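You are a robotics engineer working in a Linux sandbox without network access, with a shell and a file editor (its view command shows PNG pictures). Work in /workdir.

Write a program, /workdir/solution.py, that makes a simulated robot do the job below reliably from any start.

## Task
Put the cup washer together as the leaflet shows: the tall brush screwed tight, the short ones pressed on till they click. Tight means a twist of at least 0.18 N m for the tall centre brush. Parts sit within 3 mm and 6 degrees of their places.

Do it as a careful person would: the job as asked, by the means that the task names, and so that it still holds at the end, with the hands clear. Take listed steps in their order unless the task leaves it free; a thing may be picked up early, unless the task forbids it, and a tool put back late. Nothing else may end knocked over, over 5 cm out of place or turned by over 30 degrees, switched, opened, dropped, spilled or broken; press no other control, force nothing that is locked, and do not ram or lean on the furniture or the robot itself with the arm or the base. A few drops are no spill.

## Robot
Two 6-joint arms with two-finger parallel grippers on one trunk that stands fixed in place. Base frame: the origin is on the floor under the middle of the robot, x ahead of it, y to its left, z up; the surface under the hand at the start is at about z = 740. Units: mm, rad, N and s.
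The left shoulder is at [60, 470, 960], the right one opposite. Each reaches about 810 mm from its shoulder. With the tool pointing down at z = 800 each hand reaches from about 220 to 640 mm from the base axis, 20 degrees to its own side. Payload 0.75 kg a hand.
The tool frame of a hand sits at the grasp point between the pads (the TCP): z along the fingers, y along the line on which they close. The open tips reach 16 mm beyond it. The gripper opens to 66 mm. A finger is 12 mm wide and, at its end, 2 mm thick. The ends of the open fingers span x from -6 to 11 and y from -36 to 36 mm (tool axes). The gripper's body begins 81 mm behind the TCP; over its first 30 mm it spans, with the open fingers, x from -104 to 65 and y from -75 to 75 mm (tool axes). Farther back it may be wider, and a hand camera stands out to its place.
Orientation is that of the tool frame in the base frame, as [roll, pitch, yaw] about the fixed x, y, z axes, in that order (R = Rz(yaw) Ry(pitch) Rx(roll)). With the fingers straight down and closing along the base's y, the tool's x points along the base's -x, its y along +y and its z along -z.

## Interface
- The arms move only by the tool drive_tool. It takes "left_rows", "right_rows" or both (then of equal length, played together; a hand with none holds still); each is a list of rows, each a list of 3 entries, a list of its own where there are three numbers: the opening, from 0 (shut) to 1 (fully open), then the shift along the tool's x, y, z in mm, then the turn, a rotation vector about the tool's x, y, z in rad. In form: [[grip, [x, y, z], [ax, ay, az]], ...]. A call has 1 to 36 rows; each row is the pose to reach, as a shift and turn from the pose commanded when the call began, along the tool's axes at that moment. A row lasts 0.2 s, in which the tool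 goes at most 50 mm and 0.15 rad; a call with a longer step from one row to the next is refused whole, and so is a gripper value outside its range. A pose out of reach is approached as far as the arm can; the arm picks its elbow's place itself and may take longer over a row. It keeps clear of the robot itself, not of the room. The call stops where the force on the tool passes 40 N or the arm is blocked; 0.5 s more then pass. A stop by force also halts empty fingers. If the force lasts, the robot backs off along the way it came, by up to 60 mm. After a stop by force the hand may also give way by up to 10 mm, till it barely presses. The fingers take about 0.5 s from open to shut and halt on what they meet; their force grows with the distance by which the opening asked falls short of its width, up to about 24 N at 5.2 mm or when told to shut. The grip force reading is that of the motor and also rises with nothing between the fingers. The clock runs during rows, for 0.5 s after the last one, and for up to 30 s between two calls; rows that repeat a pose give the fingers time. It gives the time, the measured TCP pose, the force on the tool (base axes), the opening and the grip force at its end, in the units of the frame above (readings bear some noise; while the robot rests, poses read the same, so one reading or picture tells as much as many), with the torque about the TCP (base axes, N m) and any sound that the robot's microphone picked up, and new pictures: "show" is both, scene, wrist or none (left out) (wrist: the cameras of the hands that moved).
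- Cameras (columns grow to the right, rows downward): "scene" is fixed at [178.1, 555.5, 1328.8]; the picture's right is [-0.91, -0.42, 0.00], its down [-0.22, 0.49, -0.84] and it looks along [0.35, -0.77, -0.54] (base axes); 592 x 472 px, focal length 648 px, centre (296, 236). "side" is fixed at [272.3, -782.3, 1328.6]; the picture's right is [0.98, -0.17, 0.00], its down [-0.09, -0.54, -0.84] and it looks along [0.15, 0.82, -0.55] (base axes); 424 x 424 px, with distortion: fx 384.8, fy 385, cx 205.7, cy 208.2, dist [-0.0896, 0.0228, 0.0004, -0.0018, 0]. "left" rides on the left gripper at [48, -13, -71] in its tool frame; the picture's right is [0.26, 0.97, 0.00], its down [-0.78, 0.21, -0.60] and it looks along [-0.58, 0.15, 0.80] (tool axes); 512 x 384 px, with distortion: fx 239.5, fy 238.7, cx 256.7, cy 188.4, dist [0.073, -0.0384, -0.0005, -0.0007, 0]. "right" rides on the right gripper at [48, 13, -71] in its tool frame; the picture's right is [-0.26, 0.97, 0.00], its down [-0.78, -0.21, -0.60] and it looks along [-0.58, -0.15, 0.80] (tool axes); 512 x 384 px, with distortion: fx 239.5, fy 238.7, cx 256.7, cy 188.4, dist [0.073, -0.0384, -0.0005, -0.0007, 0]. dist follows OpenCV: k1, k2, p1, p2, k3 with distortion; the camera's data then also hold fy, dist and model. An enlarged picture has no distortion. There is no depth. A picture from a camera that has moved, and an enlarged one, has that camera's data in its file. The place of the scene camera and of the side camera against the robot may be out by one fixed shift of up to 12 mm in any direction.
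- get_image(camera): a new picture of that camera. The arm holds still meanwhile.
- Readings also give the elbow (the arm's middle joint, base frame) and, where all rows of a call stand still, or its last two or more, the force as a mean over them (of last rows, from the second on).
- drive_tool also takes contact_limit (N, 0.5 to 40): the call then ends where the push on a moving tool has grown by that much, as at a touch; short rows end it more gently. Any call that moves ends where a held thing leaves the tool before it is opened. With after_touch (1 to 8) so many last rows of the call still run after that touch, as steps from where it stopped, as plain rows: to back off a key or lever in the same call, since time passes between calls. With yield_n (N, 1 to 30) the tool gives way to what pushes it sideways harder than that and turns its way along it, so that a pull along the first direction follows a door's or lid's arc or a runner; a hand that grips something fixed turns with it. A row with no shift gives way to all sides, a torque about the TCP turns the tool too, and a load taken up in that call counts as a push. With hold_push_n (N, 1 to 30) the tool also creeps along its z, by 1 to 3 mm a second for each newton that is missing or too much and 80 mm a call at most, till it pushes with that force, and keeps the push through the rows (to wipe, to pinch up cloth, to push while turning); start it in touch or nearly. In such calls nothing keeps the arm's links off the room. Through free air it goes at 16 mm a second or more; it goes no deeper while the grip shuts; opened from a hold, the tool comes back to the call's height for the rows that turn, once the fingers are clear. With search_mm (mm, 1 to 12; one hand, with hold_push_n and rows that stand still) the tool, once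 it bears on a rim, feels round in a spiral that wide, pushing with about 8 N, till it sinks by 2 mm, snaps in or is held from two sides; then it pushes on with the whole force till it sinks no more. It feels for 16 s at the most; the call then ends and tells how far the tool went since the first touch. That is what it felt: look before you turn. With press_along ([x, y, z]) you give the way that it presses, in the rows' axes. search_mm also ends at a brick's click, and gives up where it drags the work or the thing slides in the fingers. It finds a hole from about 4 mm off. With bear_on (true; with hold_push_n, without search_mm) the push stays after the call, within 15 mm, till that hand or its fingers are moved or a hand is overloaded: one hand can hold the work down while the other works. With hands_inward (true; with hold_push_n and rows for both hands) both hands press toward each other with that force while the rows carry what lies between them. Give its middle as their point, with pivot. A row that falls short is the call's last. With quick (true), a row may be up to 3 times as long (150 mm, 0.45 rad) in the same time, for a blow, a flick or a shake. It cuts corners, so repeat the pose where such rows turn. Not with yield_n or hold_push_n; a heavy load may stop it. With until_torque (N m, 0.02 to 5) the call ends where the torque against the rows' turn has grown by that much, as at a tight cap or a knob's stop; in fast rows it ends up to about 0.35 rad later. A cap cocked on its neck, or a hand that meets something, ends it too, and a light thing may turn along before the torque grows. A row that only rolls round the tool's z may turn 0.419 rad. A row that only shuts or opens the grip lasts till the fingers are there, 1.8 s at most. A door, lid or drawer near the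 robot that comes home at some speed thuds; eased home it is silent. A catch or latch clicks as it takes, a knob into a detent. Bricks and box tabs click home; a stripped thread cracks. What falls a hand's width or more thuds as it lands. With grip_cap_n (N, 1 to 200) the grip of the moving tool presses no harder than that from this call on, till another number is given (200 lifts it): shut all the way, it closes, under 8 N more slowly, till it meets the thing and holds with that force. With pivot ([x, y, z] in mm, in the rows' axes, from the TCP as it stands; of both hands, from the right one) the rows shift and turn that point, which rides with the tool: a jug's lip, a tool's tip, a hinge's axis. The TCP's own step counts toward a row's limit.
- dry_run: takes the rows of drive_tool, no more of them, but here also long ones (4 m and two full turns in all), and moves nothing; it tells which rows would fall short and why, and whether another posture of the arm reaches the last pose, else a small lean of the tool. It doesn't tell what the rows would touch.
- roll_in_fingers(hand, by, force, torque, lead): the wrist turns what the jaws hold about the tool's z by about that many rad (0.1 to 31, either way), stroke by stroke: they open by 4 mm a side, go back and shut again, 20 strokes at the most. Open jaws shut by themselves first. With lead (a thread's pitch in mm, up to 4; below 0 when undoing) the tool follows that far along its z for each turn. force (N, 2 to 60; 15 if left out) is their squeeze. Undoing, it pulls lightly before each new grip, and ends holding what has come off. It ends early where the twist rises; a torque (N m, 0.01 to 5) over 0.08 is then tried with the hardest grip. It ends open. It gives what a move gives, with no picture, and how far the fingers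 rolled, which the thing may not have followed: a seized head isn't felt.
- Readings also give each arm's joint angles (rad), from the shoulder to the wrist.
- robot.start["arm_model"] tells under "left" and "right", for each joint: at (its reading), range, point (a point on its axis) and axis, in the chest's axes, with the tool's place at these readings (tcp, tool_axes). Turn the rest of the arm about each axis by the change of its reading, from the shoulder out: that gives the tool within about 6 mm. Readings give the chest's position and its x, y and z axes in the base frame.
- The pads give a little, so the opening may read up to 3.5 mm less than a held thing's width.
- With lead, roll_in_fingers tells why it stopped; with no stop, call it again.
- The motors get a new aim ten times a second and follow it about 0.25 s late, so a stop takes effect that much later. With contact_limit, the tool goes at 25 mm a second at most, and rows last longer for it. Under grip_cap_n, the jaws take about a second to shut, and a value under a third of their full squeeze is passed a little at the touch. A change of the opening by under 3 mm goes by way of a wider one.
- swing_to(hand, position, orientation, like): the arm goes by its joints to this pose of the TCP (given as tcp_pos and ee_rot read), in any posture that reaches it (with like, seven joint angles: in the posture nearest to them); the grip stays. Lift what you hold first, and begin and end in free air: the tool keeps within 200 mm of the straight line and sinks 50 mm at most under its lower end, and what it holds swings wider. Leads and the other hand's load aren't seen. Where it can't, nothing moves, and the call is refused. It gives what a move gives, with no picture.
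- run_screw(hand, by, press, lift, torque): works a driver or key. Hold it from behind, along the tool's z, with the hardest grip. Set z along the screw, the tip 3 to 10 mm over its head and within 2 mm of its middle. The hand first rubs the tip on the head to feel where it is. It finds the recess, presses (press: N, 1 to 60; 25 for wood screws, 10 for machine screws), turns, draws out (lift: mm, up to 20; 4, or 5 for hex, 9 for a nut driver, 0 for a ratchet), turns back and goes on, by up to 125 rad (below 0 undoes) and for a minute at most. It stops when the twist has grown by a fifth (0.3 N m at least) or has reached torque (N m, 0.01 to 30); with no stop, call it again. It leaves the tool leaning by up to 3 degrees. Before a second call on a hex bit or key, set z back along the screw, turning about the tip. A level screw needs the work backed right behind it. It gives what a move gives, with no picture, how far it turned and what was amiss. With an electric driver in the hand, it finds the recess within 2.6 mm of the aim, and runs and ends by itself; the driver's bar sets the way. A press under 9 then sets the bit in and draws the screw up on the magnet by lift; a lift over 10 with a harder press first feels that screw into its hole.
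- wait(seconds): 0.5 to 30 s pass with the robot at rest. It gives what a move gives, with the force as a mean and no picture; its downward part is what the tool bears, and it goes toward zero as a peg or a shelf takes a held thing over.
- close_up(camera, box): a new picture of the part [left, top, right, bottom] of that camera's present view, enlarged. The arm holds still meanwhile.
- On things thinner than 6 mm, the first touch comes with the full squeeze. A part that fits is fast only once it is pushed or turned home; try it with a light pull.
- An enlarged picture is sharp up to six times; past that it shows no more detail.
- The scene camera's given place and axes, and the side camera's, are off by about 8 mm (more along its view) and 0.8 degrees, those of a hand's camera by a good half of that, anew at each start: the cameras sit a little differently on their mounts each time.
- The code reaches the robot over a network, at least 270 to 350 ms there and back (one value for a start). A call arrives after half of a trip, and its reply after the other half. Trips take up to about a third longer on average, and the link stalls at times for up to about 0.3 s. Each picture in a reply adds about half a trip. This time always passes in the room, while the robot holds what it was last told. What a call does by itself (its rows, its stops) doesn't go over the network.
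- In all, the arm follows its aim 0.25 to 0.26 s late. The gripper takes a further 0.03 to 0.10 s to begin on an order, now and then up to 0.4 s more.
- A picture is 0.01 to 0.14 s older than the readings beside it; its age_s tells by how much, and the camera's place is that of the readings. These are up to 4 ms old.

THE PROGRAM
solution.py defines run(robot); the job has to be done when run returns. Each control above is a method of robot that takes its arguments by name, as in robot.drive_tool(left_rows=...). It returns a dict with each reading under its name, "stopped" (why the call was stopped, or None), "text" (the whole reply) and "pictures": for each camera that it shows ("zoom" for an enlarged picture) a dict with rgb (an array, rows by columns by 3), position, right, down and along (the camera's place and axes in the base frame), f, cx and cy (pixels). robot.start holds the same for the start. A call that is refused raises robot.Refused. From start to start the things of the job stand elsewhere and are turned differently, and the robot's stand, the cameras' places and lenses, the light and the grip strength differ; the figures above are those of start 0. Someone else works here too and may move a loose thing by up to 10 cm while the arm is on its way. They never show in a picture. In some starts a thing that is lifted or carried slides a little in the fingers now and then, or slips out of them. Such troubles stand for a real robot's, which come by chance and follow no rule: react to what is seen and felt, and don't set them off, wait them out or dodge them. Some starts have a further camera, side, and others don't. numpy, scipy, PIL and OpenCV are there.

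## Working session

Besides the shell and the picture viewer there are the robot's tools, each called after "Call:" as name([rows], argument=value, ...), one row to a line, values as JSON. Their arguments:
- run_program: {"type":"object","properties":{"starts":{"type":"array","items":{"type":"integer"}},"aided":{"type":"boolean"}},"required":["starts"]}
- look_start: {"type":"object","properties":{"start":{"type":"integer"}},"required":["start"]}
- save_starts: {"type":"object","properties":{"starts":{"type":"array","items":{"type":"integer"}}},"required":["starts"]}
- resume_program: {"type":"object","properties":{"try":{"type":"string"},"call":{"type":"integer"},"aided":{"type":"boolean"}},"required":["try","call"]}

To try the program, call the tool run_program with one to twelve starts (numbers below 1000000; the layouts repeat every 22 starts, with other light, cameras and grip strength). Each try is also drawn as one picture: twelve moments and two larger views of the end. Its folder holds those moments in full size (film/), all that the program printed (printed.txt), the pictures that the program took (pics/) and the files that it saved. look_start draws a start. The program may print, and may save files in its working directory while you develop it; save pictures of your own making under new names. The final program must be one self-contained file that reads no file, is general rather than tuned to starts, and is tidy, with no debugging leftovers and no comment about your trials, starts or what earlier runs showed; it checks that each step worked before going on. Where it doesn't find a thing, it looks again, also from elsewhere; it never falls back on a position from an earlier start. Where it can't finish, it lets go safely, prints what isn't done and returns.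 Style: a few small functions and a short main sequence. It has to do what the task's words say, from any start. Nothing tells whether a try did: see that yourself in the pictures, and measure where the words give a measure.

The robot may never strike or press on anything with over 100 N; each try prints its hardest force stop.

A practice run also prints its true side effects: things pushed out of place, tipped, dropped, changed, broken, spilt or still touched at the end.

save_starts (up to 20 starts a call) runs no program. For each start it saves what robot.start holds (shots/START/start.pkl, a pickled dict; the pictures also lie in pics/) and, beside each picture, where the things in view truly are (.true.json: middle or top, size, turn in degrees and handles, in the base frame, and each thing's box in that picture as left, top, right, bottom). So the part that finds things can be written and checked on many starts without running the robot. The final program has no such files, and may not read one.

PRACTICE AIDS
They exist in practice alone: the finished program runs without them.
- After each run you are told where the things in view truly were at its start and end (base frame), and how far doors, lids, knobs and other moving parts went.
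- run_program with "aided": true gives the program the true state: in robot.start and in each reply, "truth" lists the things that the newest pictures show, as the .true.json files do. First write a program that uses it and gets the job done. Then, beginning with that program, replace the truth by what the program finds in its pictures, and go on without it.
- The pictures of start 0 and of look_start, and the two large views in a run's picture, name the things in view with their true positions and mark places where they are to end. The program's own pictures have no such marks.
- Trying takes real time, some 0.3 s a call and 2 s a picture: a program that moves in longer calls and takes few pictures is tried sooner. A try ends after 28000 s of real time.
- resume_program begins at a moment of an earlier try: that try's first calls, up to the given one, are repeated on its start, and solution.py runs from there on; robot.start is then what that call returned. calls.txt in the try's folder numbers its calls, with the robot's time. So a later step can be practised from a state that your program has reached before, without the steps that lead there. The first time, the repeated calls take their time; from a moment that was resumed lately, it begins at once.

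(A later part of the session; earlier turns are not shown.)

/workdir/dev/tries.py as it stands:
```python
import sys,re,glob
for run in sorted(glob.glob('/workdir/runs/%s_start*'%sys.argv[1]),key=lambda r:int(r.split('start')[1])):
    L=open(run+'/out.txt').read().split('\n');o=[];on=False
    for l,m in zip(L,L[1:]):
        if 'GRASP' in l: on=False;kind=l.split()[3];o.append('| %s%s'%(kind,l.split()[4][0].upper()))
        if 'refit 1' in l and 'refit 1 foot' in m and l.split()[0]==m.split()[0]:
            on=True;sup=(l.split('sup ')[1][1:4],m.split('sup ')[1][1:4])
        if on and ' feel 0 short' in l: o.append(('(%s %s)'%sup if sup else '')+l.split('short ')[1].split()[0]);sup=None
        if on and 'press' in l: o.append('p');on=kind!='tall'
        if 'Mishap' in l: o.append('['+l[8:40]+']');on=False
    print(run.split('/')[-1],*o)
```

Call:
run_program(starts=[443,448,449,451,557,456], aided=true)

```text
start 443: the program ran to its end; ended at 1646 s after 684 calls; force stops 0; side effects: none; picture: runs/030_start443/film.png
truly, at the start (base frame, mm): cup washer foot middle [535.0, -115.0, 759.0], turned -90.0 degrees; splash pan middle [363.0, -245.0, 749.0], turned -79.0 degrees; tie ring middle [358.0, -65.0, 746.0], turned -45.0 degrees; tall centre brush middle [460.0, 60.0, 821.0], turned 90.0 degrees; short side brush middle [288.0, 106.0, 798.0], turned -157.0 degrees; short side brush middle [386.0, 60.0, 806.0], turned 90.0 degrees; short side brush middle [537.0, 40.0, 806.0], turned -122.0 degrees; short side brush middle [592.0, 105.0, 798.0], turned -23.0 degrees; brush rack middle [460.0, 60.0, 750.0], turned -90.0 degrees; noodle box middle [385.0, -400.0, 757.0], turned -2.0 degrees; mustard tub middle [535.0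, -400.0, 760.0], turned -90.0 degrees; broth pack middle [365.0, -495.0, 772.0], turned -84.0 degrees; cup washer leaflet middle [744.0, -111.0, 873.0], turned -90.0 degrees
truly, at the end (base frame, mm): cup washer foot middle [351.0, -67.0, 759.0], turned -91.0 degrees; splash pan middle [351.0, -67.0, 765.0], turned -91.0 degrees; tie ring middle [351.0, -67.0, 862.0], turned 179.0 degrees; tall centre brush middle [351.0, -67.0, 833.0], turned 22.0 degrees; short side brush middle [350.0, -121.0, 818.0], turned 156.0 degrees; short side brush middle [405.0, -67.0, 818.0], turned 22.0 degrees; short side brush middle [297.0, -66.0, 818.0], turned 170.0 degrees; short side brush middle [352.0, -13.0, 818.0], turned -46.0 degrees; broth pack middle [365.0, -495.0, 772.0], turned -84.0 degrees; noodle box middle [385.0, -400.0, 757.0], turned -2.0 degrees; kimchi jar middle [500.0, -490.0, 770.0], turned -90.0 degrees; brown carton left bottom flap middle [360.0, -640.0, 748.0], turned to 0.0 degrees (shut 90.0, open 0.0); mustard tub middle [535.0, -400.0, 760.0], turned -90.0 degrees; brown carton left wall middle [450.0, -640.0, 748.0], turned to 2.0 degrees (shut 90.0, open 0.0); brown carton front bottom flap middle [356.0, -675.0, 742.0], turned to 0.0 degrees (shut 90.0, open 0.0); brown carton middle [450.0, -675.0, 742.0], turned -90.0 degrees
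truly, parts that move: brown carton left bottom flap turns from 90 (shut) to 0 (open) degrees: 0 at the start, 0 to 0 on the way, 0 at the end; brown carton left wall turns from 90 (shut) to 0 (open) degrees: 2 at the start, 2 to 2 on the way, 2 at the end; brown carton front bottom flap turns from 90 (shut) to 0 (open) degrees: 0 at the start, 0 to 0 on the way, 0 at the end; brown carton left top flap turns from 90 (shut) to 0 (open) degrees: 0 at the start, 0 to 0 on the way, 0 at the end

start 448: the program ran to its end; ended at 1918 s after 798 calls; force stops 0; side effects: none; picture: runs/030_start448/film.png
truly, at the start (base frame, mm): cup washer foot middle [541.0, -41.0, 759.0], turned -94.0 degrees; splash pan middle [366.0, -202.0, 749.0], turned -75.0 degrees; tie ring middle [358.0, -15.0, 746.0], turned -45.0 degrees; tall centre brush middle [460.0, 110.0, 821.0], turned 90.0 degrees; short side brush middle [279.0, 130.0, 798.0], turned -131.0 degrees; short side brush middle [386.0, 110.0, 806.0], turned 90.0 degrees; short side brush middle [534.0, 110.0, 806.0], turned 90.0 degrees; short side brush middle [600.0, 153.0, 798.0], turned 79.0 degrees; brush rack middle [460.0, 110.0, 750.0], turned -90.0 degrees; noodle box middle [385.0, -350.0, 757.0], turned -2.0 degrees; mustard tub middle [535.0, -350.0, 760.0], turned -90.0 degrees; broth pack middle [365.0, -445.0, 772.0], turned -84.0 degrees; kimchi jar middle [500.0, -440.0, 770.0], turned -90.0 degrees; cup washer leaflet middle [745.0, -85.0, 873.0], turned -90.0 degrees
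truly, at the end (base frame, mm): cup washer foot middle [349.0, -12.0, 759.0], turned -96.0 degrees; splash pan middle [349.0, -12.0, 765.0], turned -96.0 degrees; tie ring middle [349.0, -12.0, 862.0], turned -6.0 degrees; tall centre brush middle [349.0, -12.0, 833.0], turned 65.0 degrees; short side brush middle [295.0, -7.0, 818.0], turned -130.0 degrees; short side brush middle [402.0, -18.0, 818.0], turned 106.0 degrees; short side brush middle [343.0, -66.0, 818.0], turned 39.0 degrees; short side brush middle [354.0, 41.0, 818.0], turned 28.0 degrees; broth pack middle [365.0, -445.0, 772.0], turned -84.0 degrees; kimchi jar middle [500.0, -440.0, 770.0], turned -90.0 degrees; brown carton left bottom flap middle [360.0, -590.0, 748.0], turned to 0.0 degrees (shut 90.0, open 0.0); noodle box middle [385.0, -350.0, 757.0], turned -2.0 degrees; brown carton left wall middle [450.0, -590.0, 748.0], turned to 2.0 degrees (shut 90.0, open 0.0); brown carton front bottom flap middle [356.0, -625.0, 742.0], turned to 0.0 degrees (shut 90.0, open 0.0); brown carton middle [450.0, -625.0, 742.0], turned -90.0 degrees; brown carton left top flap middle [540.0, -590.0, 748.0], turned to 0.0 degrees (shut 90.0, open 0.0)
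truly, parts that move: brown carton left bottom flap turns from 90 (shut) to 0 (open) degrees: 0 at the start, 0 to 0 on the way, 0 at the end; brown carton left wall turns from 90 (shut) to 0 (open) degrees: 2 at the start, 2 to 2 on the way, 2 at the end; brown carton front bottom flap turns from 90 (shut) to 0 (open) degrees: 0 at the start, 0 to 0 on the way, 0 at the end; brown carton left top flap turns from 90 (shut) to 0 (open) degrees: 0 at the start, 0 to 0 on the way, 0 at the end

start 449: the program ran to its end; ended at 2072 s after 847 calls; force stops 0; side effects: none; picture: runs/030_start449/film.png
truly, at the start (base frame, mm): cup washer foot middle [526.0, -33.0, 759.0], turned -92.0 degrees; splash pan middle [375.0, -140.0, 749.0], turned -78.0 degrees; tie ring middle [348.0, 40.0, 746.0], turned -1.0 degrees; tall centre brush middle [499.0, 172.0, 821.0], turned 94.0 degrees; short side brush middle [292.0, 200.0, 798.0], turned -67.0 degrees; short side brush middle [401.0, 180.0, 806.0], turned -41.0 degrees; short side brush middle [515.0, 94.0, 798.0], turned 173.0 degrees; short side brush middle [713.0, 179.0, 798.0], turned 48.0 degrees; brush rack middle [460.0, 160.0, 750.0], turned -90.0 degrees; noodle box middle [385.0, -300.0, 757.0], turned -2.0 degrees; mustard tub middle [535.0, -300.0, 760.0], turned -90.0 degrees; broth pack middle [365.0, -395.0, 772.0], turned -84.0 degrees; kimchi jar middle [500.0, -390.0, 770.0], turned -90.0 degrees; cup washer leaflet middle [729.0, -108.0, 873.0], turned -91.0 degrees
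truly, at the end (base frame, mm): cup washer foot middle [388.0, 35.0, 759.0], turned -94.0 degrees; splash pan middle [388.0, 35.0, 765.0], turned 176.0 degrees; tie ring middle [389.0, 36.0, 862.0], turned -94.0 degrees; tall centre brush middle [388.0, 35.0, 833.0], turned 48.0 degrees; short side brush middle [384.0, -19.0, 818.0], turned 63.0 degrees; short side brush middle [442.0, 31.0, 818.0], turned -17.0 degrees; short side brush middle [334.0, 39.0, 818.0], turned 165.0 degrees; short side brush middle [392.0, 89.0, 818.0], turned -42.0 degrees; broth pack middle [365.0, -395.0, 772.0], turned -84.0 degrees; brown carton left bottom flap middle [360.0, -540.0, 748.0], turned to 0.0 degrees (shut 90.0, open 0.0); brown carton left wall middle [450.0, -540.0, 748.0], turned to 2.0 degrees (shut 90.0, open 0.0); brown carton front bottom flap middle [356.0, -575.0, 742.0], turned to 0.0 degrees (shut 90.0, open 0.0); kimchi jar middle [500.0, -390.0, 770.0], turned -90.0 degrees; brown carton middle [450.0, -575.0, 742.0], turned -90.0 degrees; noodle box middle [385.0, -300.0, 757.0], turned -2.0 degrees; brown carton left top flap middle [540.0, -540.0, 748.0], turned to 0.0 degrees (shut 90.0, open 0.0)
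truly, parts that move: brown carton left bottom flap turns from 90 (shut) to 0 (open) degrees: 0 at the start, 0 to 0 on the way, 0 at the end; brown carton left wall turns from 90 (shut) to 0 (open) degrees: 2 at the start, 2 to 2 on the way, 2 at the end; brown carton front bottom flap turns from 90 (shut) to 0 (open) degrees: 0 at the start, 0 to 0 on the way, 0 at the end; brown carton left top flap turns from 90 (shut) to 0 (open) degrees: 0 at the start, 0 to 0 on the way, 0 at the end; brown carton front top flap turns from 90 (shut) to 0 (open) degrees: 0 at the start, 0 to 0 on the way, 0 at the end

start 451: the program ran to its end; ended at 1826 s after 764 calls; force stops 0; side effects: none; picture: runs/030_start451/film.png
truly, at the start (base frame, mm): cup washer foot middle [535.0, -115.0, 759.0], turned -90.0 degrees; splash pan middle [383.0, -250.0, 749.0], turned -77.0 degrees; tie ring middle [358.0, -65.0, 746.0], turned -45.0 degrees; tall centre brush middle [460.0, 60.0, 821.0], turned 90.0 degrees; short side brush middle [293.0, 105.0, 798.0], turned 158.0 degrees; short side brush middle [386.0, 60.0, 806.0], turned 90.0 degrees; short side brush middle [544.0, -21.0, 772.0], turned 36.0 degrees; short side brush middle [613.0, 74.0, 806.0], turned 75.0 degrees; brush rack middle [460.0, 60.0, 750.0], turned -90.0 degrees; noodle box middle [385.0, -400.0, 757.0], turned -2.0 degrees; mustard tub middle [535.0, -400.0, 760.0], turned -90.0 degrees; broth pack middle [365.0, -495.0, 772.0], turned -84.0 degrees; cup washer leaflet middle [745.0, -135.0, 873.0], turned -90.0 degrees
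truly, at the end (base frame, mm): cup washer foot middle [345.0, -66.0, 759.0], turned -90.0 degrees; splash pan middle [345.0, -66.0, 765.0], turned 179.0 degrees; tie ring middle [345.0, -67.0, 862.0], turned 180.0 degrees; tall centre brush middle [345.0, -66.0, 833.0], turned 29.0 degrees; short side brush middle [291.0, -66.0, 818.0], turned 7.0 degrees; short side brush middle [345.0, -120.0, 818.0], turned 83.0 degrees; short side brush middle [399.0, -66.0, 818.0], turned 149.0 degrees; short side brush middle [346.0, -12.0, 818.0], turned 9.0 degrees; broth pack middle [365.0, -495.0, 772.0], turned -84.0 degrees; noodle box middle [385.0, -400.0, 757.0], turned -2.0 degrees; kimchi jar middle [500.0, -490.0, 770.0], turned -90.0 degrees; brown carton left bottom flap middle [360.0, -640.0, 748.0], turned to 0.0 degrees (shut 90.0, open 0.0); mustard tub middle [535.0, -400.0, 760.0], turned -90.0 degrees; brown carton left wall middle [450.0, -640.0, 748.0], turned to 2.0 degrees (shut 90.0, open 0.0); brown carton front bottom flap middle [356.0, -675.0, 742.0], turned to 0.0 degrees (shut 90.0, open 0.0); brown carton middle [450.0, -675.0, 742.0], turned -90.0 degrees
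truly, parts that move: brown carton left wall turns from 90 (shut) to 0 (open) degrees: 2 at the start, 2 to 2 on the way, 2 at the end; brown carton left top flap turns from 90 (shut) to 0 (open) degrees: 0 at the start, 0 to 0 on the way, 0 at the end; brown carton left bottom flap turns from 90 (shut) to 0 (open) degrees: 0 at the start, 0 to 0 on the way, 0 at the end; brown carton front bottom flap turns from 90 (shut) to 0 (open) degrees: 0 at the start, 0 to 0 on the way, 0 at the end; brown carton front top flap turns from 90 (shut) to 0 (open) degrees: 0 at the start, 0 to 0 on the way, 0 at the end; brown carton back bottom flap turns from 90 (shut) to 0 (open) degrees: 0 at the start, 0 to 0 on the way, 0 at the end

start 557: the program ran to its end; ended at 1569 s after 678 calls; force stops 0; side effects: none; picture: runs/030_start557/film.png
truly, at the start (base frame, mm): cup washer foot middle [485.0, -65.0, 759.0], turned -90.0 degrees; splash pan middle [326.0, -200.0, 749.0], turned -70.0 degrees; tie ring middle [308.0, -15.0, 746.0], turned -45.0 degrees; tall centre brush middle [410.0, 110.0, 821.0], turned 90.0 degrees; short side brush middle [276.0, 136.0, 806.0], turned 27.0 degrees; short side brush middle [336.0, 110.0, 806.0], turned 90.0 degrees; short side brush middle [484.0, 127.0, 806.0], turned -21.0 degrees; short side brush middle [573.0, 26.0, 760.0], turned -165.0 degrees; brush rack middle [410.0, 110.0, 750.0], turned -90.0 degrees; noodle box middle [335.0, -350.0, 757.0], turned -2.0 degrees; mustard tub middle [485.0, -350.0, 760.0], turned -90.0 degrees; cup washer leaflet middle [698.0, -91.0, 873.0], turned -89.0 degrees; broth pack middle [315.0, -445.0, 772.0], turned -84.0 degrees; kimchi jar middle [450.0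, -440.0, 770.0], turned -90.0 degrees
truly, at the end (base frame, mm): cup washer foot middle [298.0, -14.0, 759.0], turned -91.0 degrees; splash pan middle [298.0, -14.0, 765.0], turned -91.0 degrees; tie ring middle [297.0, -13.0, 862.0], turned -1.0 degrees; tall centre brush middle [298.0, -14.0, 833.0], turned 46.0 degrees; short side brush middle [352.0, -15.0, 818.0], turned 73.0 degrees; short side brush middle [244.0, -12.0, 818.0], turned 134.0 degrees; short side brush middle [297.0, -68.0, 818.0], turned -66.0 degrees; short side brush middle [299.0, 40.0, 818.0], turned -101.0 degrees; broth pack middle [315.0, -445.0, 772.0], turned -84.0 degrees; kimchi jar middle [450.0, -440.0, 770.0], turned -90.0 degrees; brown carton left bottom flap middle [310.0, -590.0, 748.0], turned to 0.0 degrees (shut 90.0, open 0.0); brown carton left wall middle [400.0, -590.0, 748.0], turned to 2.0 degrees (shut 90.0, open 0.0); noodle box middle [335.0, -350.0, 757.0], turned -2.0 degrees; brown carton front bottom flap middle [306.0, -625.0, 742.0], turned to 0.0 degrees (shut 90.0, open 0.0); brown carton middle [400.0, -625.0, 742.0], turned -90.0 degrees; brown carton left top flap middle [490.0, -590.0, 748.0], turned to 0.0 degrees (shut 90.0, open 0.0)
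truly, parts that move: brown carton left wall turns from 90 (shut) to 0 (open) degrees: 2 at the start, 2 to 2 on the way, 2 at the end; brown carton left bottom flap turns from 90 (shut) to 0 (open) degrees: 0 at the start, 0 to 0 on the way, 0 at the end; brown carton front bottom flap turns from 90 (shut) to 0 (open) degrees: 0 at the start, 0 to 0 on the way, 0 at the end; brown carton left top flap turns from 90 (shut) to 0 (open) degrees: 0 at the start, 0 to 0 on the way, 0 at the end; brown carton front top flap turns from 90 (shut) to 0 (open) degrees: 0 at the start, 0 to 0 on the way, 0 at the end

start 456: the program ran to its end; ended at 1371 s after 584 calls; force stops 0; side effects: none; picture: runs/030_start456/film.png
truly, at the start (base frame, mm): cup washer foot middle [547.0, 26.0, 759.0], turned -90.0 degrees; splash pan middle [446.0, -162.0, 749.0], turned -77.0 degrees; tie ring middle [358.0, 35.0, 746.0], turned -45.0 degrees; tall centre brush middle [460.0, 160.0, 821.0], turned 90.0 degrees; short side brush middle [288.0, 209.0, 798.0], turned 91.0 degrees; short side brush middle [386.0, 203.0, 798.0], turned 124.0 degrees; short side brush middle [534.0, 160.0, 806.0], turned 90.0 degrees; short side brush middle [605.0, 200.0, 798.0], turned 27.0 degrees; brush rack middle [460.0, 160.0, 750.0], turned -90.0 degrees; noodle box middle [385.0, -300.0, 757.0], turned -2.0 degrees
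truly, at the end (base frame, mm): cup washer foot middle [356.0, 34.0, 759.0], turned -94.0 degrees; splash pan middle [355.0, 34.0, 765.0], turned -94.0 degrees; tie ring middle [356.0, 36.0, 862.0], turned -4.0 degrees; tall centre brush middle [356.0, 34.0, 833.0], turned 64.0 degrees; short side brush middle [302.0, 38.0, 818.0], turned 109.0 degrees; short side brush middle [352.0, -19.0, 818.0], turned 75.0 degrees; short side brush middle [410.0, 31.0, 818.0], turned 108.0 degrees; short side brush middle [360.0, 88.0, 818.0], turned -19.0 degrees; broth pack middle [365.0, -395.0, 772.0], turned -84.0 degrees; brown carton left bottom flap middle [360.0, -540.0, 748.0], turned to 0.0 degrees (shut 90.0, open 0.0); brown carton left wall middle [450.0, -540.0, 748.0], turned to 2.0 degrees (shut 90.0, open 0.0); brown carton front bottom flap middle [356.0, -575.0, 742.0], turned to 0.0 degrees (shut 90.0, open 0.0); kimchi jar middle [500.0, -390.0, 770.0], turned -90.0 degrees; brown carton middle [450.0, -575.0, 742.0], turned -90.0 degrees; noodle box middle [385.0, -300.0, 757.0], turned -2.0 degrees; brown carton left top flap middle [540.0, -540.0, 748.0], turned to 0.0 degrees (shut 90.0, open 0.0)
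truly, parts that move: brown carton left bottom flap turns from 90 (shut) to 0 (open) degrees: 0 at the start, 0 to 0 on the way, 0 at the end; brown carton left wall turns from 90 (shut) to 0 (open) degrees: 2 at the start, 2 to 2 on the way, 2 at the end; brown carton front bottom flap turns from 90 (shut) to 0 (open) degrees: 0 at the start, 0 to 0 on the way, 0 at the end; brown carton left top flap turns from 90 (shut) to 0 (open) degrees: 0 at the start, 0 to 0 on the way, 0 at the end; brown carton front top flap turns from 90 (shut) to 0 (open) degrees: 0 at the start, 0 to 0 on the way, 0 at the end
```

```bash
cd /workdir; python dev/tries.py 030; grep -H "Mishap\|REFUSED\|thud\|pop\|crack\|Stopped" runs/030_start*/out.txt | cut -c6-130; for s in 443 449 451; do echo $s; grep -h "GRASP\|width" runs/030_start$s/out.txt | sed 's/ t=[0-9]*//; s/eff.*tilt/tilt/' | tr -s ' ' | tr '\n' ' ' | sed 's/#[0-9]* GRASP/\n/g' | cut -c1-95; done
```

```text
030_start443 | ringR | footR | panR (.27 .78)1.1 p | tallL (.73 .67)2.8 p | shortR (.44 .77)0.2 p | shortR (.52 .59)0.5 p | shortL (.46 .69)0.5 p | shortL (.47 .51)0.5 p | ringR [the tie ring is not where it sho] | ringR (.68 .68)1.1 p
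030_start448 | ringR | footR | panR (.26 .68)2.6 p | tallL (.74 .59)3.7 p | shortL (.47 .74)1.0 p | shortL (.46 .67)2.3 p | shortL [stopped in row 8 (left hand): th] | shortL (.48 .71)4.1 p | shortL (.45 .54)0.5 p | ringR [the tie ring is not where it sho] | ringR (.79 .66)1.3 p
030_start449 | ringR | shortL | footR | panR (.30 .69)-0.6 p | tallL (.71 .51)1.8 p | shortL (.53 .71)2.3 p | shortL (.48 .78)0.2 p | shortL [stopped in row 12 (left hand): t] | shortL (.42 .67)0.8 p | shortL (.50 .43)1.1 p | ringR [the tie ring is not where it sho] | ringR (.57 .53)1.1 p
030_start451 | ringR | shortR | footR | panR [the splash pan is not in the fin] [stopped in row 1 (right hand): t] | panR (.37 .57)4.6 p | tallL (.18 .52)16.0 (.35 .48)6.6 p | shortR (.32 .73)-0.1 p | shortR (.55 .54)1.9 p | shortL (.36 .57)3.7 p | shortL (.31 .42)2.4 p | ringR (.68 .63)0.8 p
030_start456 | ringR | footR | panR (.22 .69)3.1 p | tallL (.72 .60)13.4 (.70 .54)2.4 p | shortL (.49 .78)0.7 p | shortL (.50 .71)0.8 p | shortL (.41 .74)1.1 p | shortL (.49 .58)1.9 p | ringR (.74 .62)0.4 p
030_start557 | ringR | footR | panR (.22 .68)0.5 p | tallL (.76 .59)3.7 p | shortL (.56 .67)2.8 p | shortL (.37 .77)0.3 p | shortL (.47 .70)2.0 p | shortL | shortR | shortR (.50 .59)2.0 p | ringR (.76 .66)1.3 p
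030_start443/out.txt:Mishap: the tie ring is not where it should be
030_start448/out.txt:   #464 t=1054.0 heard: thud stopped in row 8 (left hand): the held thing left the tool; the commanded p
030_start448/out.txt:Mishap: stopped in row 8 (left hand): the held thing left the tool; the commanded pose is now the measur
030_start448/out.txt:Mishap: the tie ring is not where it should be
030_start449/out.txt:Mishap: stopped in row 12 (left hand): the held thing left the tool; the commanded pose is now the measu
030_start449/out.txt:Mishap: the tie ring is not where it should be
030_start451/out.txt:Mishap: the splash pan is not in the fingers
030_start451/out.txt:Mishap: stopped in row 1 (right hand): the held thing left the tool; the commanded pose is now the measu
443

 ring right tilt 0.00 0.00 #103 width 4.7 32.5 off [-0.4 -0.2 0.3 0.2 -0.1 -0. ] 
 foot right tilt 0.60 0.60 #144 width 7.4 33.5 off [-1.3 -0.4 -0.5 -0.1 -0.4 -0. ] 
 pan right tilt 0.00 0.01 #196 width 2.4 32.7 off [-0.6 0.1 -0.4 0.1 -0.1 0.1] 
 tall left tilt 0.30 0.30 #239 width 26.5 32.8 off [-0.2 -0.5 0.5 0.1 0. -0.1] 
 short right tilt 0.30 0.30 #368 width 11.3 33.3 off [ 0.4 -0.3 0.3 -0. 0.2 -0.3] 
 short right tilt 0.30 0.30 #414 width 11.4 32.5 off [-0.1 -0.7 -1.1 -0. -0.1 0. ] 
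 short left tilt 0.45 0.45 #464 width 11.7 28.7 off [-3.8 -0.3 -5.7 0. -0.1 -0.2] 
 short left tilt 0.45 0.45 #505 width 11.5 33.5 off [-0.5 0. -1.2 -0. -0. 0.1] 
 ring right tilt 0.00 0.00 #540 width 26.0 0.0 off [ -1.1 -0.2 -45.7 0. -0.1 -0.2] 
 ring right tilt 0.00 0.00 #652 width 4.7 32.8 off [ 0.2 0.9 0.1 -0.1 -0.1 0. ] 
449

 ring right tilt 0.00 0.00 #104 width 4.9 21.3 off [ 0.4 0.2 0.5 -0.1 0. -0.1] 
 short left tilt 0.45 0.45 #147 width 12.0 21.0 off [ 0.9 -0.9 0.1 0.1 0.1 0.2] 
 foot right tilt 0.60 0.60 #187 width 7.2 21.1 off [ 1. 0.4 0.5 0.1 0.2 -0.1] 
 pan right tilt 0.00 0.00 #237 width 2.5 21.0 off [-0.8 0.1 0.7 0. -0.2 0. ] 
 tall left tilt 0.00 0.00 #280 width 26.3 20.9 off [-0.3 -0.4 -1. 0.1 -0.1 -0.1] 
 short left tilt 0.15 0.15 #404 width 11.5 21.0 off [ 0.1 -0.6 -0.4 0.1 -0.2 -0.1] 
 short left tilt 0.15 0.15 #446 width 11.8 19.9 off [-0. -0.5 -0.4 0.1 -0.3 0. ] 
 short left tilt 0.45 0.45 #491 width 11.8 20.6 off [-0.2 1.1 1. -0.2 -0.4 -0.2] 
 short left tilt 0.45 0.45 #615 width 11.7 20.4 off [-0.1 0.3 -0.3 -0. -0.1 0.1] 
 short left tilt 0.80 0.80 #658 width 11.3 20.7 off [-1.6 -0.1 -0.4 -0.1 -0.1 0.2] 
 ring right tilt 0.00 0.00 #694 width 26.0 0.0 off [ 0.3 0.3 -46.3 -0. -0.1 -0.2] 
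 ring right tilt 0.00 0.00 #816 width 4.9 20.5 off [-0. -0.6 -0.2 -0.2 0. 0. ] 
451

 ring right tilt 0.00 0.00 #102 width 4.8 32.8 off [ 0. -0.5 0.6 0.1 0.1 -0. ] 
 short right tilt 0.60 0.60 #157 width 11.6 33.3 off [ 0. 0.6 -0.4 -0.1 -0. -0.3] 
 foot right tilt 0.60 0.60 #197 width 7.2 33.6 off [ 0.2 0.1 -0.4 -0.4 -0.2 -0.1] 
 pan right tilt 0.00 0.01 #251 width 2.1 32.7 off [-0.2 0. 0.6 0.1 -0.1 0.3] 
 pan right tilt 0.00 0.01 #377 width 2.1 32.6 off [ 0.7 -0.2 -0.6 0.1 0.1 0.1] 
 tall left tilt 0.30 0.29 #420 width 26.0 33.1 off [-0.3 0.5 -0.2 0. -0.1 0.2] 
 short right tilt 0.00 0.01 #566 width 11.3 33.0 off [ 0.4 0.3 0.2 -0.1 0.2 -0.1] 
 short right tilt 0.31 0.30 #608 width 11.4 29.2 off [-0.6 -0.4 -0.7 -0. -0.1 -0.2] 
 short left tilt 0.15 0.15 #650 width 11.5 32.7 off [-0.4 -0.2 0.3 0. 0. 0.2] 
 short left tilt 0.60 0.59 #691 width 11.9 32.7 off [-1.3 0.3 -0.9 -0. -0.3 -0.1] 
 ring right tilt 0.00 0.01 #732 width 5.1 32.7 off [-0.2 -0.2 0.2 -0.1 0.1 -0.2] 
```

```bash
cd /workdir && ls runs | tail -10 && wc -l dev/p*.py
```

```text
025_start443
026_start451
027_start449
028_start443
030_start443
030_start448
030_start449
030_start451
030_start456
030_start557
  256 dev/p1_arm.py
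  497 dev/p2_see.py
  260 dev/p3_cell.py
  234 dev/p4_job.py
   14 dev/probe.py
 1261 total
```

```bash
cd /workdir && cat dev/p1_arm.py
```

```text
"""Assemble the cup washer: pan, tall brush, four short brushes, tie ring."""
from collections import namedtuple
from contextlib import suppress
from functools import lru_cache
from itertools import product

import cv2
import numpy as np
from numpy.linalg import inv, norm
from scipy import ndimage
from scipy.spatial.transform import Rotation

TABLE = 740.0
X, Y, Z = np.eye(3)


class Trouble(Exception):
    """A step that cannot be carried out."""


# ---------------------------------------------------------------- geometry

def rot(vector):
    return cv2.Rodrigues(np.asarray(vector, float))[0]


def pose(point, axes=np.eye(3)):
    T = np.eye(4)
    T[:3, :3], T[:3, 3] = axes, point
    return T


def twist(T):
    return np.r_[T[:3, 3], cv2.Rodrigues(T[:3, :3].copy())[0][:, 0]]


def nudge(x):
    return pose(x[:3], rot(x[3:]))


def spin(angle):
    return pose(0, rot(angle * Z))


def raised(T, height):
    return pose(height * Z) @ T


def apply(T, points):
    return points @ T[:3, :3].T + T[:3, 3]


def lean(heading, tilt, roll=0.0):
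    """Tool axes with the fingers tilted from straight down toward a heading."""
    return rot(heading * Z) @ rot((np.pi - tilt) * Y) @ rot(roll * Z)


class Unknown:
    """Corrections that the pictures determine, with their expected spread."""

    def __init__(self, spread):
        self.spread = np.array(spread, float)
        self.x = np.zeros(len(spread))


# -------------------------------------------------------------------- arms

AXES = np.array([Z, Y, Y, Z, Y, Z])
LINKS = np.array([0 * Z, [59.5, 0, 300], 300 * Z, 0 * Z, 0 * Z, 199.7 * Z])
STIFFNESS = np.array([100, 300, 400, 60, 110, 14])  # N m per rad


class Arm(Unknown):
    """One arm; its unknowns are joint offsets, joint flex and the camera's seat."""

    def __init__(self, robot, name):
        super().__init__([.03, .02, .03, .05, .04, .05] + [.02, .03, .1, .1] + [4] * 3 + [.006] * 3)
        self.robot, self.name, self.reply, self.grip = robot, name, robot.start, 1.0
        self.shoulder = np.add(robot.start["arm_model"][name]["point"][1], robot.start["chest position"])
        self.side = np.sign(self.shoulder[1])
        self.mount = pose([48, -13 * self.side, -71], rot((np.pi / 2 - .26 * self.side) * Z) @ rot(-.64 * X))
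        self.command, self.heard, self.casts = self.joints(), "", []

    def chain(self, q):
        """The tool's pose, and how it moves (m/rad) as each joint turns."""
        R, points, axes = np.eye(3), [self.shoulder], []
        for axis, link, angle in zip(AXES, LINKS, q):
            R = R @ rot(axis * angle)
            axes.append(R @ axis)
            points.append(points[-1] + R @ link)
        return pose(points[-1], R), np.cross(axes, points[-1] - points[:-1]) / 1000

    def solve(self, T):
        """Joint angles for a pose; out of reach, the elbow stays all but straight."""
        wrist = apply(T, -LINKS[5]) - self.shoulder
        upper, fore, crook = norm(LINKS[1]), norm(LINKS[2]), np.arctan2(*LINKS[1, ::2])
        bend = np.arccos(np.clip((wrist @ wrist - upper**2 - fore**2) / (2 * upper * fore), -1, .98))
        waist = np.arctan2(wrist[1], wrist[0])
        lift = np.arctan2(norm(wrist[:2]), wrist[2]) - np.arctan2(fore * np.sin(bend), upper + fore * np.cos(bend))
        M = (rot(waist * Z) @ rot((lift + bend) * Y)).T @ T[:3, :3]
        return np.array([waist, lift - crook, bend + crook, np.arctan2(M[1, 2], M[0, 2]),
                         np.arccos(np.clip(M[2, 2], -1, 1)), np.arctan2(M[2, 1], -M[2, 0])])

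    def reaches(self, T):
        q = self.solve(T)
        return np.all((q > [-2.5, -.8, .52, -2.2, .25, -2.85]) & (q < [2.5, 1.16, 2.6, 2.2, 2.08, 2.85]))

    def reading(self):
        turn = Rotation.from_euler("xyz", self.reply[self.name + "_ee_rot"])
        return pose(self.reply[self.name + "_tcp_pos"], turn.as_matrix())

    def joints(self):
        return self.solve(self.reading())

    def width(self):
        return self.reply[self.name + "_width"]

    def error(self, q, x):
        return x[:6] + np.r_[0, x[6:10], 0] * (-self.chain(q)[1][:, 2] - [0, .5, .3, 0, 0, 0])

    def eye(self, q, x):
        return self.chain(q + self.error(q, x))[0] @ self.mount @ nudge(x[10:])

    def hand(self):
        q = self.joints()
        return self.chain(q + self.error(q, self.x))[0]

    def aim(self, T):
        """The joint readings at which the hand truly has this pose."""
        q = self.solve(T)
        return q - self.error(q - self.x[:6], self.x)

    def heading(self, point):
        return np.arctan2(point[1] - self.shoulder[1], point[0] - self.shoulder[0])

    def slack(self, q):
        """Sag of each joint under its command, and the half width of its friction band."""
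        lever = -self.chain(q)[1][:, 2]
        load = np.array([1, lever[1] - lever[2], lever[2] - lever[4], lever[4]])
        sag = [0, load @ [-1, 61, 48, 18], 22 * load[2], 23 * lever[3], 23 * lever[4], 0]
        return np.array(sag) / 1000, np.array([2.3, load @ [10, 29, 17, 2], 5, 2.5, 3, 2.5]) / 1000

    def between(self, first, last):
        """Postures after one up to another, each within a row's length of the one before."""
        step = twist(inv(self.chain(first)[0]) @ self.chain(last)[0])
        return np.linspace(first, last, 2 + int(max(norm(step[:3]) / 47, norm(step[3:]) / .142)))[1:]

    def send(self, path, **options):
        path = np.vstack(list(map(self.between, [self.command, *path], path)))
        for part in np.array_split(path, -(-len(path) // 20)):
            base = inv(self.chain(self.command)[0])
            steps = [twist(base @ self.chain(q)[0]).tolist() for q in part]
            rows = [[self.grip, step[:3], step[3:]] for step in steps]
            self.reply = self.robot.drive_tool(**{self.name + "_rows": rows}, **options)
            self.heard += self.reply["text"].partition("heard:")[2]
            self.command = part[-1]
            if self.reply["stopped"] or "out of reach" in self.reply["text"]:
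                self.command = self.easy()
                raise Trouble(self.reply["stopped"] or "a pose is out of reach")

    def way(self, start, end, step):
        """Poses from one to another, on an arc about the shoulder."""
        first, last = self.solve(start), self.solve(end)
        a, b = (complex(*(M[:2, 3] - self.shoulder[:2])) for M in (start, end))
        count = int(max(norm((end - start)[:3, 3]) / step, np.abs(last - first).sum() / .125))
        for s in np.linspace(0, 1, count + 2):
            arc = a * (b / a)**s + complex(*self.shoulder[:2])
            point = arc.real, arc.imag, start[2, 3] + s * (end - start)[2, 3]
            yield pose(point, self.chain(first + s * (last - first))[0][:3, :3])

    def go(self, T, step, bias=0.0):
        """Go to a pose, each joint led by its friction, and rest there unstrained."""
        way, path = [self.aim(M) for M in self.way(self.hand(), T, step)], []
        for before, q in zip(way, way[1:]):
            sag, friction = self.slack(q)
            lead = friction * np.clip((q - before) * (len(way) - 1) / .0015, -1, 1)**3 - sag + bias
            path += [q + lead] if path else [before + lead, q + lead]
        self.send(path + [path[-1], q - sag + bias])

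    def miss(self, T):
        return norm((self.hand() - T)[:3, 3])

    def feel(self, T, back, distances, give=5.0):
        """Near a pose in steps from the side `back`; gives how far off the hand stays.

        It ends where a step falls short three times, or where the last one, which may be repeated, is met closely.
        """
        bias = 0
        for count, distance in enumerate(distances):
            goal = pose(distance * back) @ T
            for _ in range(3):
                self.go(goal, 3, bias)
                lag = (self.hand() - goal)[:3, 3] @ back
                if lag < (10 if distance == distances[0] else 3):
                    bias += .35 * (self.aim(goal) - self.joints())
                if lag < give:
                    break
            if lag >= give or distance == distances[-1] and self.miss(goal) < .9 + count / 8:
                break
        return distance + lag

    def settle(self, T):
        self.feel(T, Z, [0] * 12)

    def strain(self, force):
        """How far beyond their places the joints are to be sent for the hand to exert a force."""
        return self.chain(self.joints())[1] @ force / STIFFNESS

    def easy(self):
        """The command under which the arm stays where it is and exerts nothing."""
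        return self.joints() - self.slack(self.joints())[0]

    def relax(self):
        self.send([self.easy()])

    def press(self, newtons):
        """Bear straight down, and go on doing so more lightly."""
        strain = self.strain(-newtons * Z)
        strain += self.slack(self.joints())[1] * np.tanh(strain / .004)
        self.send([self.easy() + share * strain for share in (.3, .55, .75, .9, 1, 1, 1, .6)])

    def swing(self, T):
        """Go to a pose by the joints; unlike rows, this leaves no doubt about the command."""
        q = self.aim(T)
        q -= self.slack(q)[0]
        goal = self.chain(q)[0]
        like = np.insert(q * np.where(AXES[:, 2], -self.side, 1), 2, 0)
        self.reply = self.robot.swing_to(hand=self.name, position=goal[:3, 3].tolist(), like=like.tolist(),
                                         orientation=Rotation.from_matrix(goal[:3, :3]).as_euler("xyz").tolist())
        self.command = q

    def jaws(self, width, **options):
        self.grip = width / 66
        self.send([self.command] * 2, **options)

    def rest_pose(self):
        point = self.shoulder + [300, 20 * self.side, 100]
        return pose(point, lean(self.heading(point), .2))

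    def leaning(self, point, angle):
        """A turn that leans the tool away from the shoulder, which lengthens the reach."""
        return rot(-angle * rot(self.heading(point) * Z) @ Y)

    def aloft(self, T, height):
        """The pose lifted to at least a height, and leaned about a point below it as far as the reach needs."""
        pivot = np.r_[T[:2, 3], max(T[2, 3], height) - 120]
        poses = [pose(pivot, self.leaning(pivot, angle)) @ pose(120 * Z, T[:3, :3]) for angle in np.arange(0, .7, .02)]
        return next((M for M in poses if (q := self.solve(M))[2] > .5 and q[4] < 2.08), poses[-1])

    def viewpoint(self, point, swerve, tilt, roll, nearest):
        """A pose above all the parts from which the camera sees a point past the fingers."""
        for angle, distance in product(np.arange(0, 1, .06), range(nearest, nearest + 200, 15)):
            R = self.leaning(point, angle) @ lean(self.heading(point) + self.side * swerve, tilt, self.side * roll)
            T = pose(point - R @ apply(self.mount, distance * np.array([0, -.4, .917])), R)
            if apply(T, hand_points(66))[:, 2].min() > TABLE + 195 and self.reaches(T):
                return T
```

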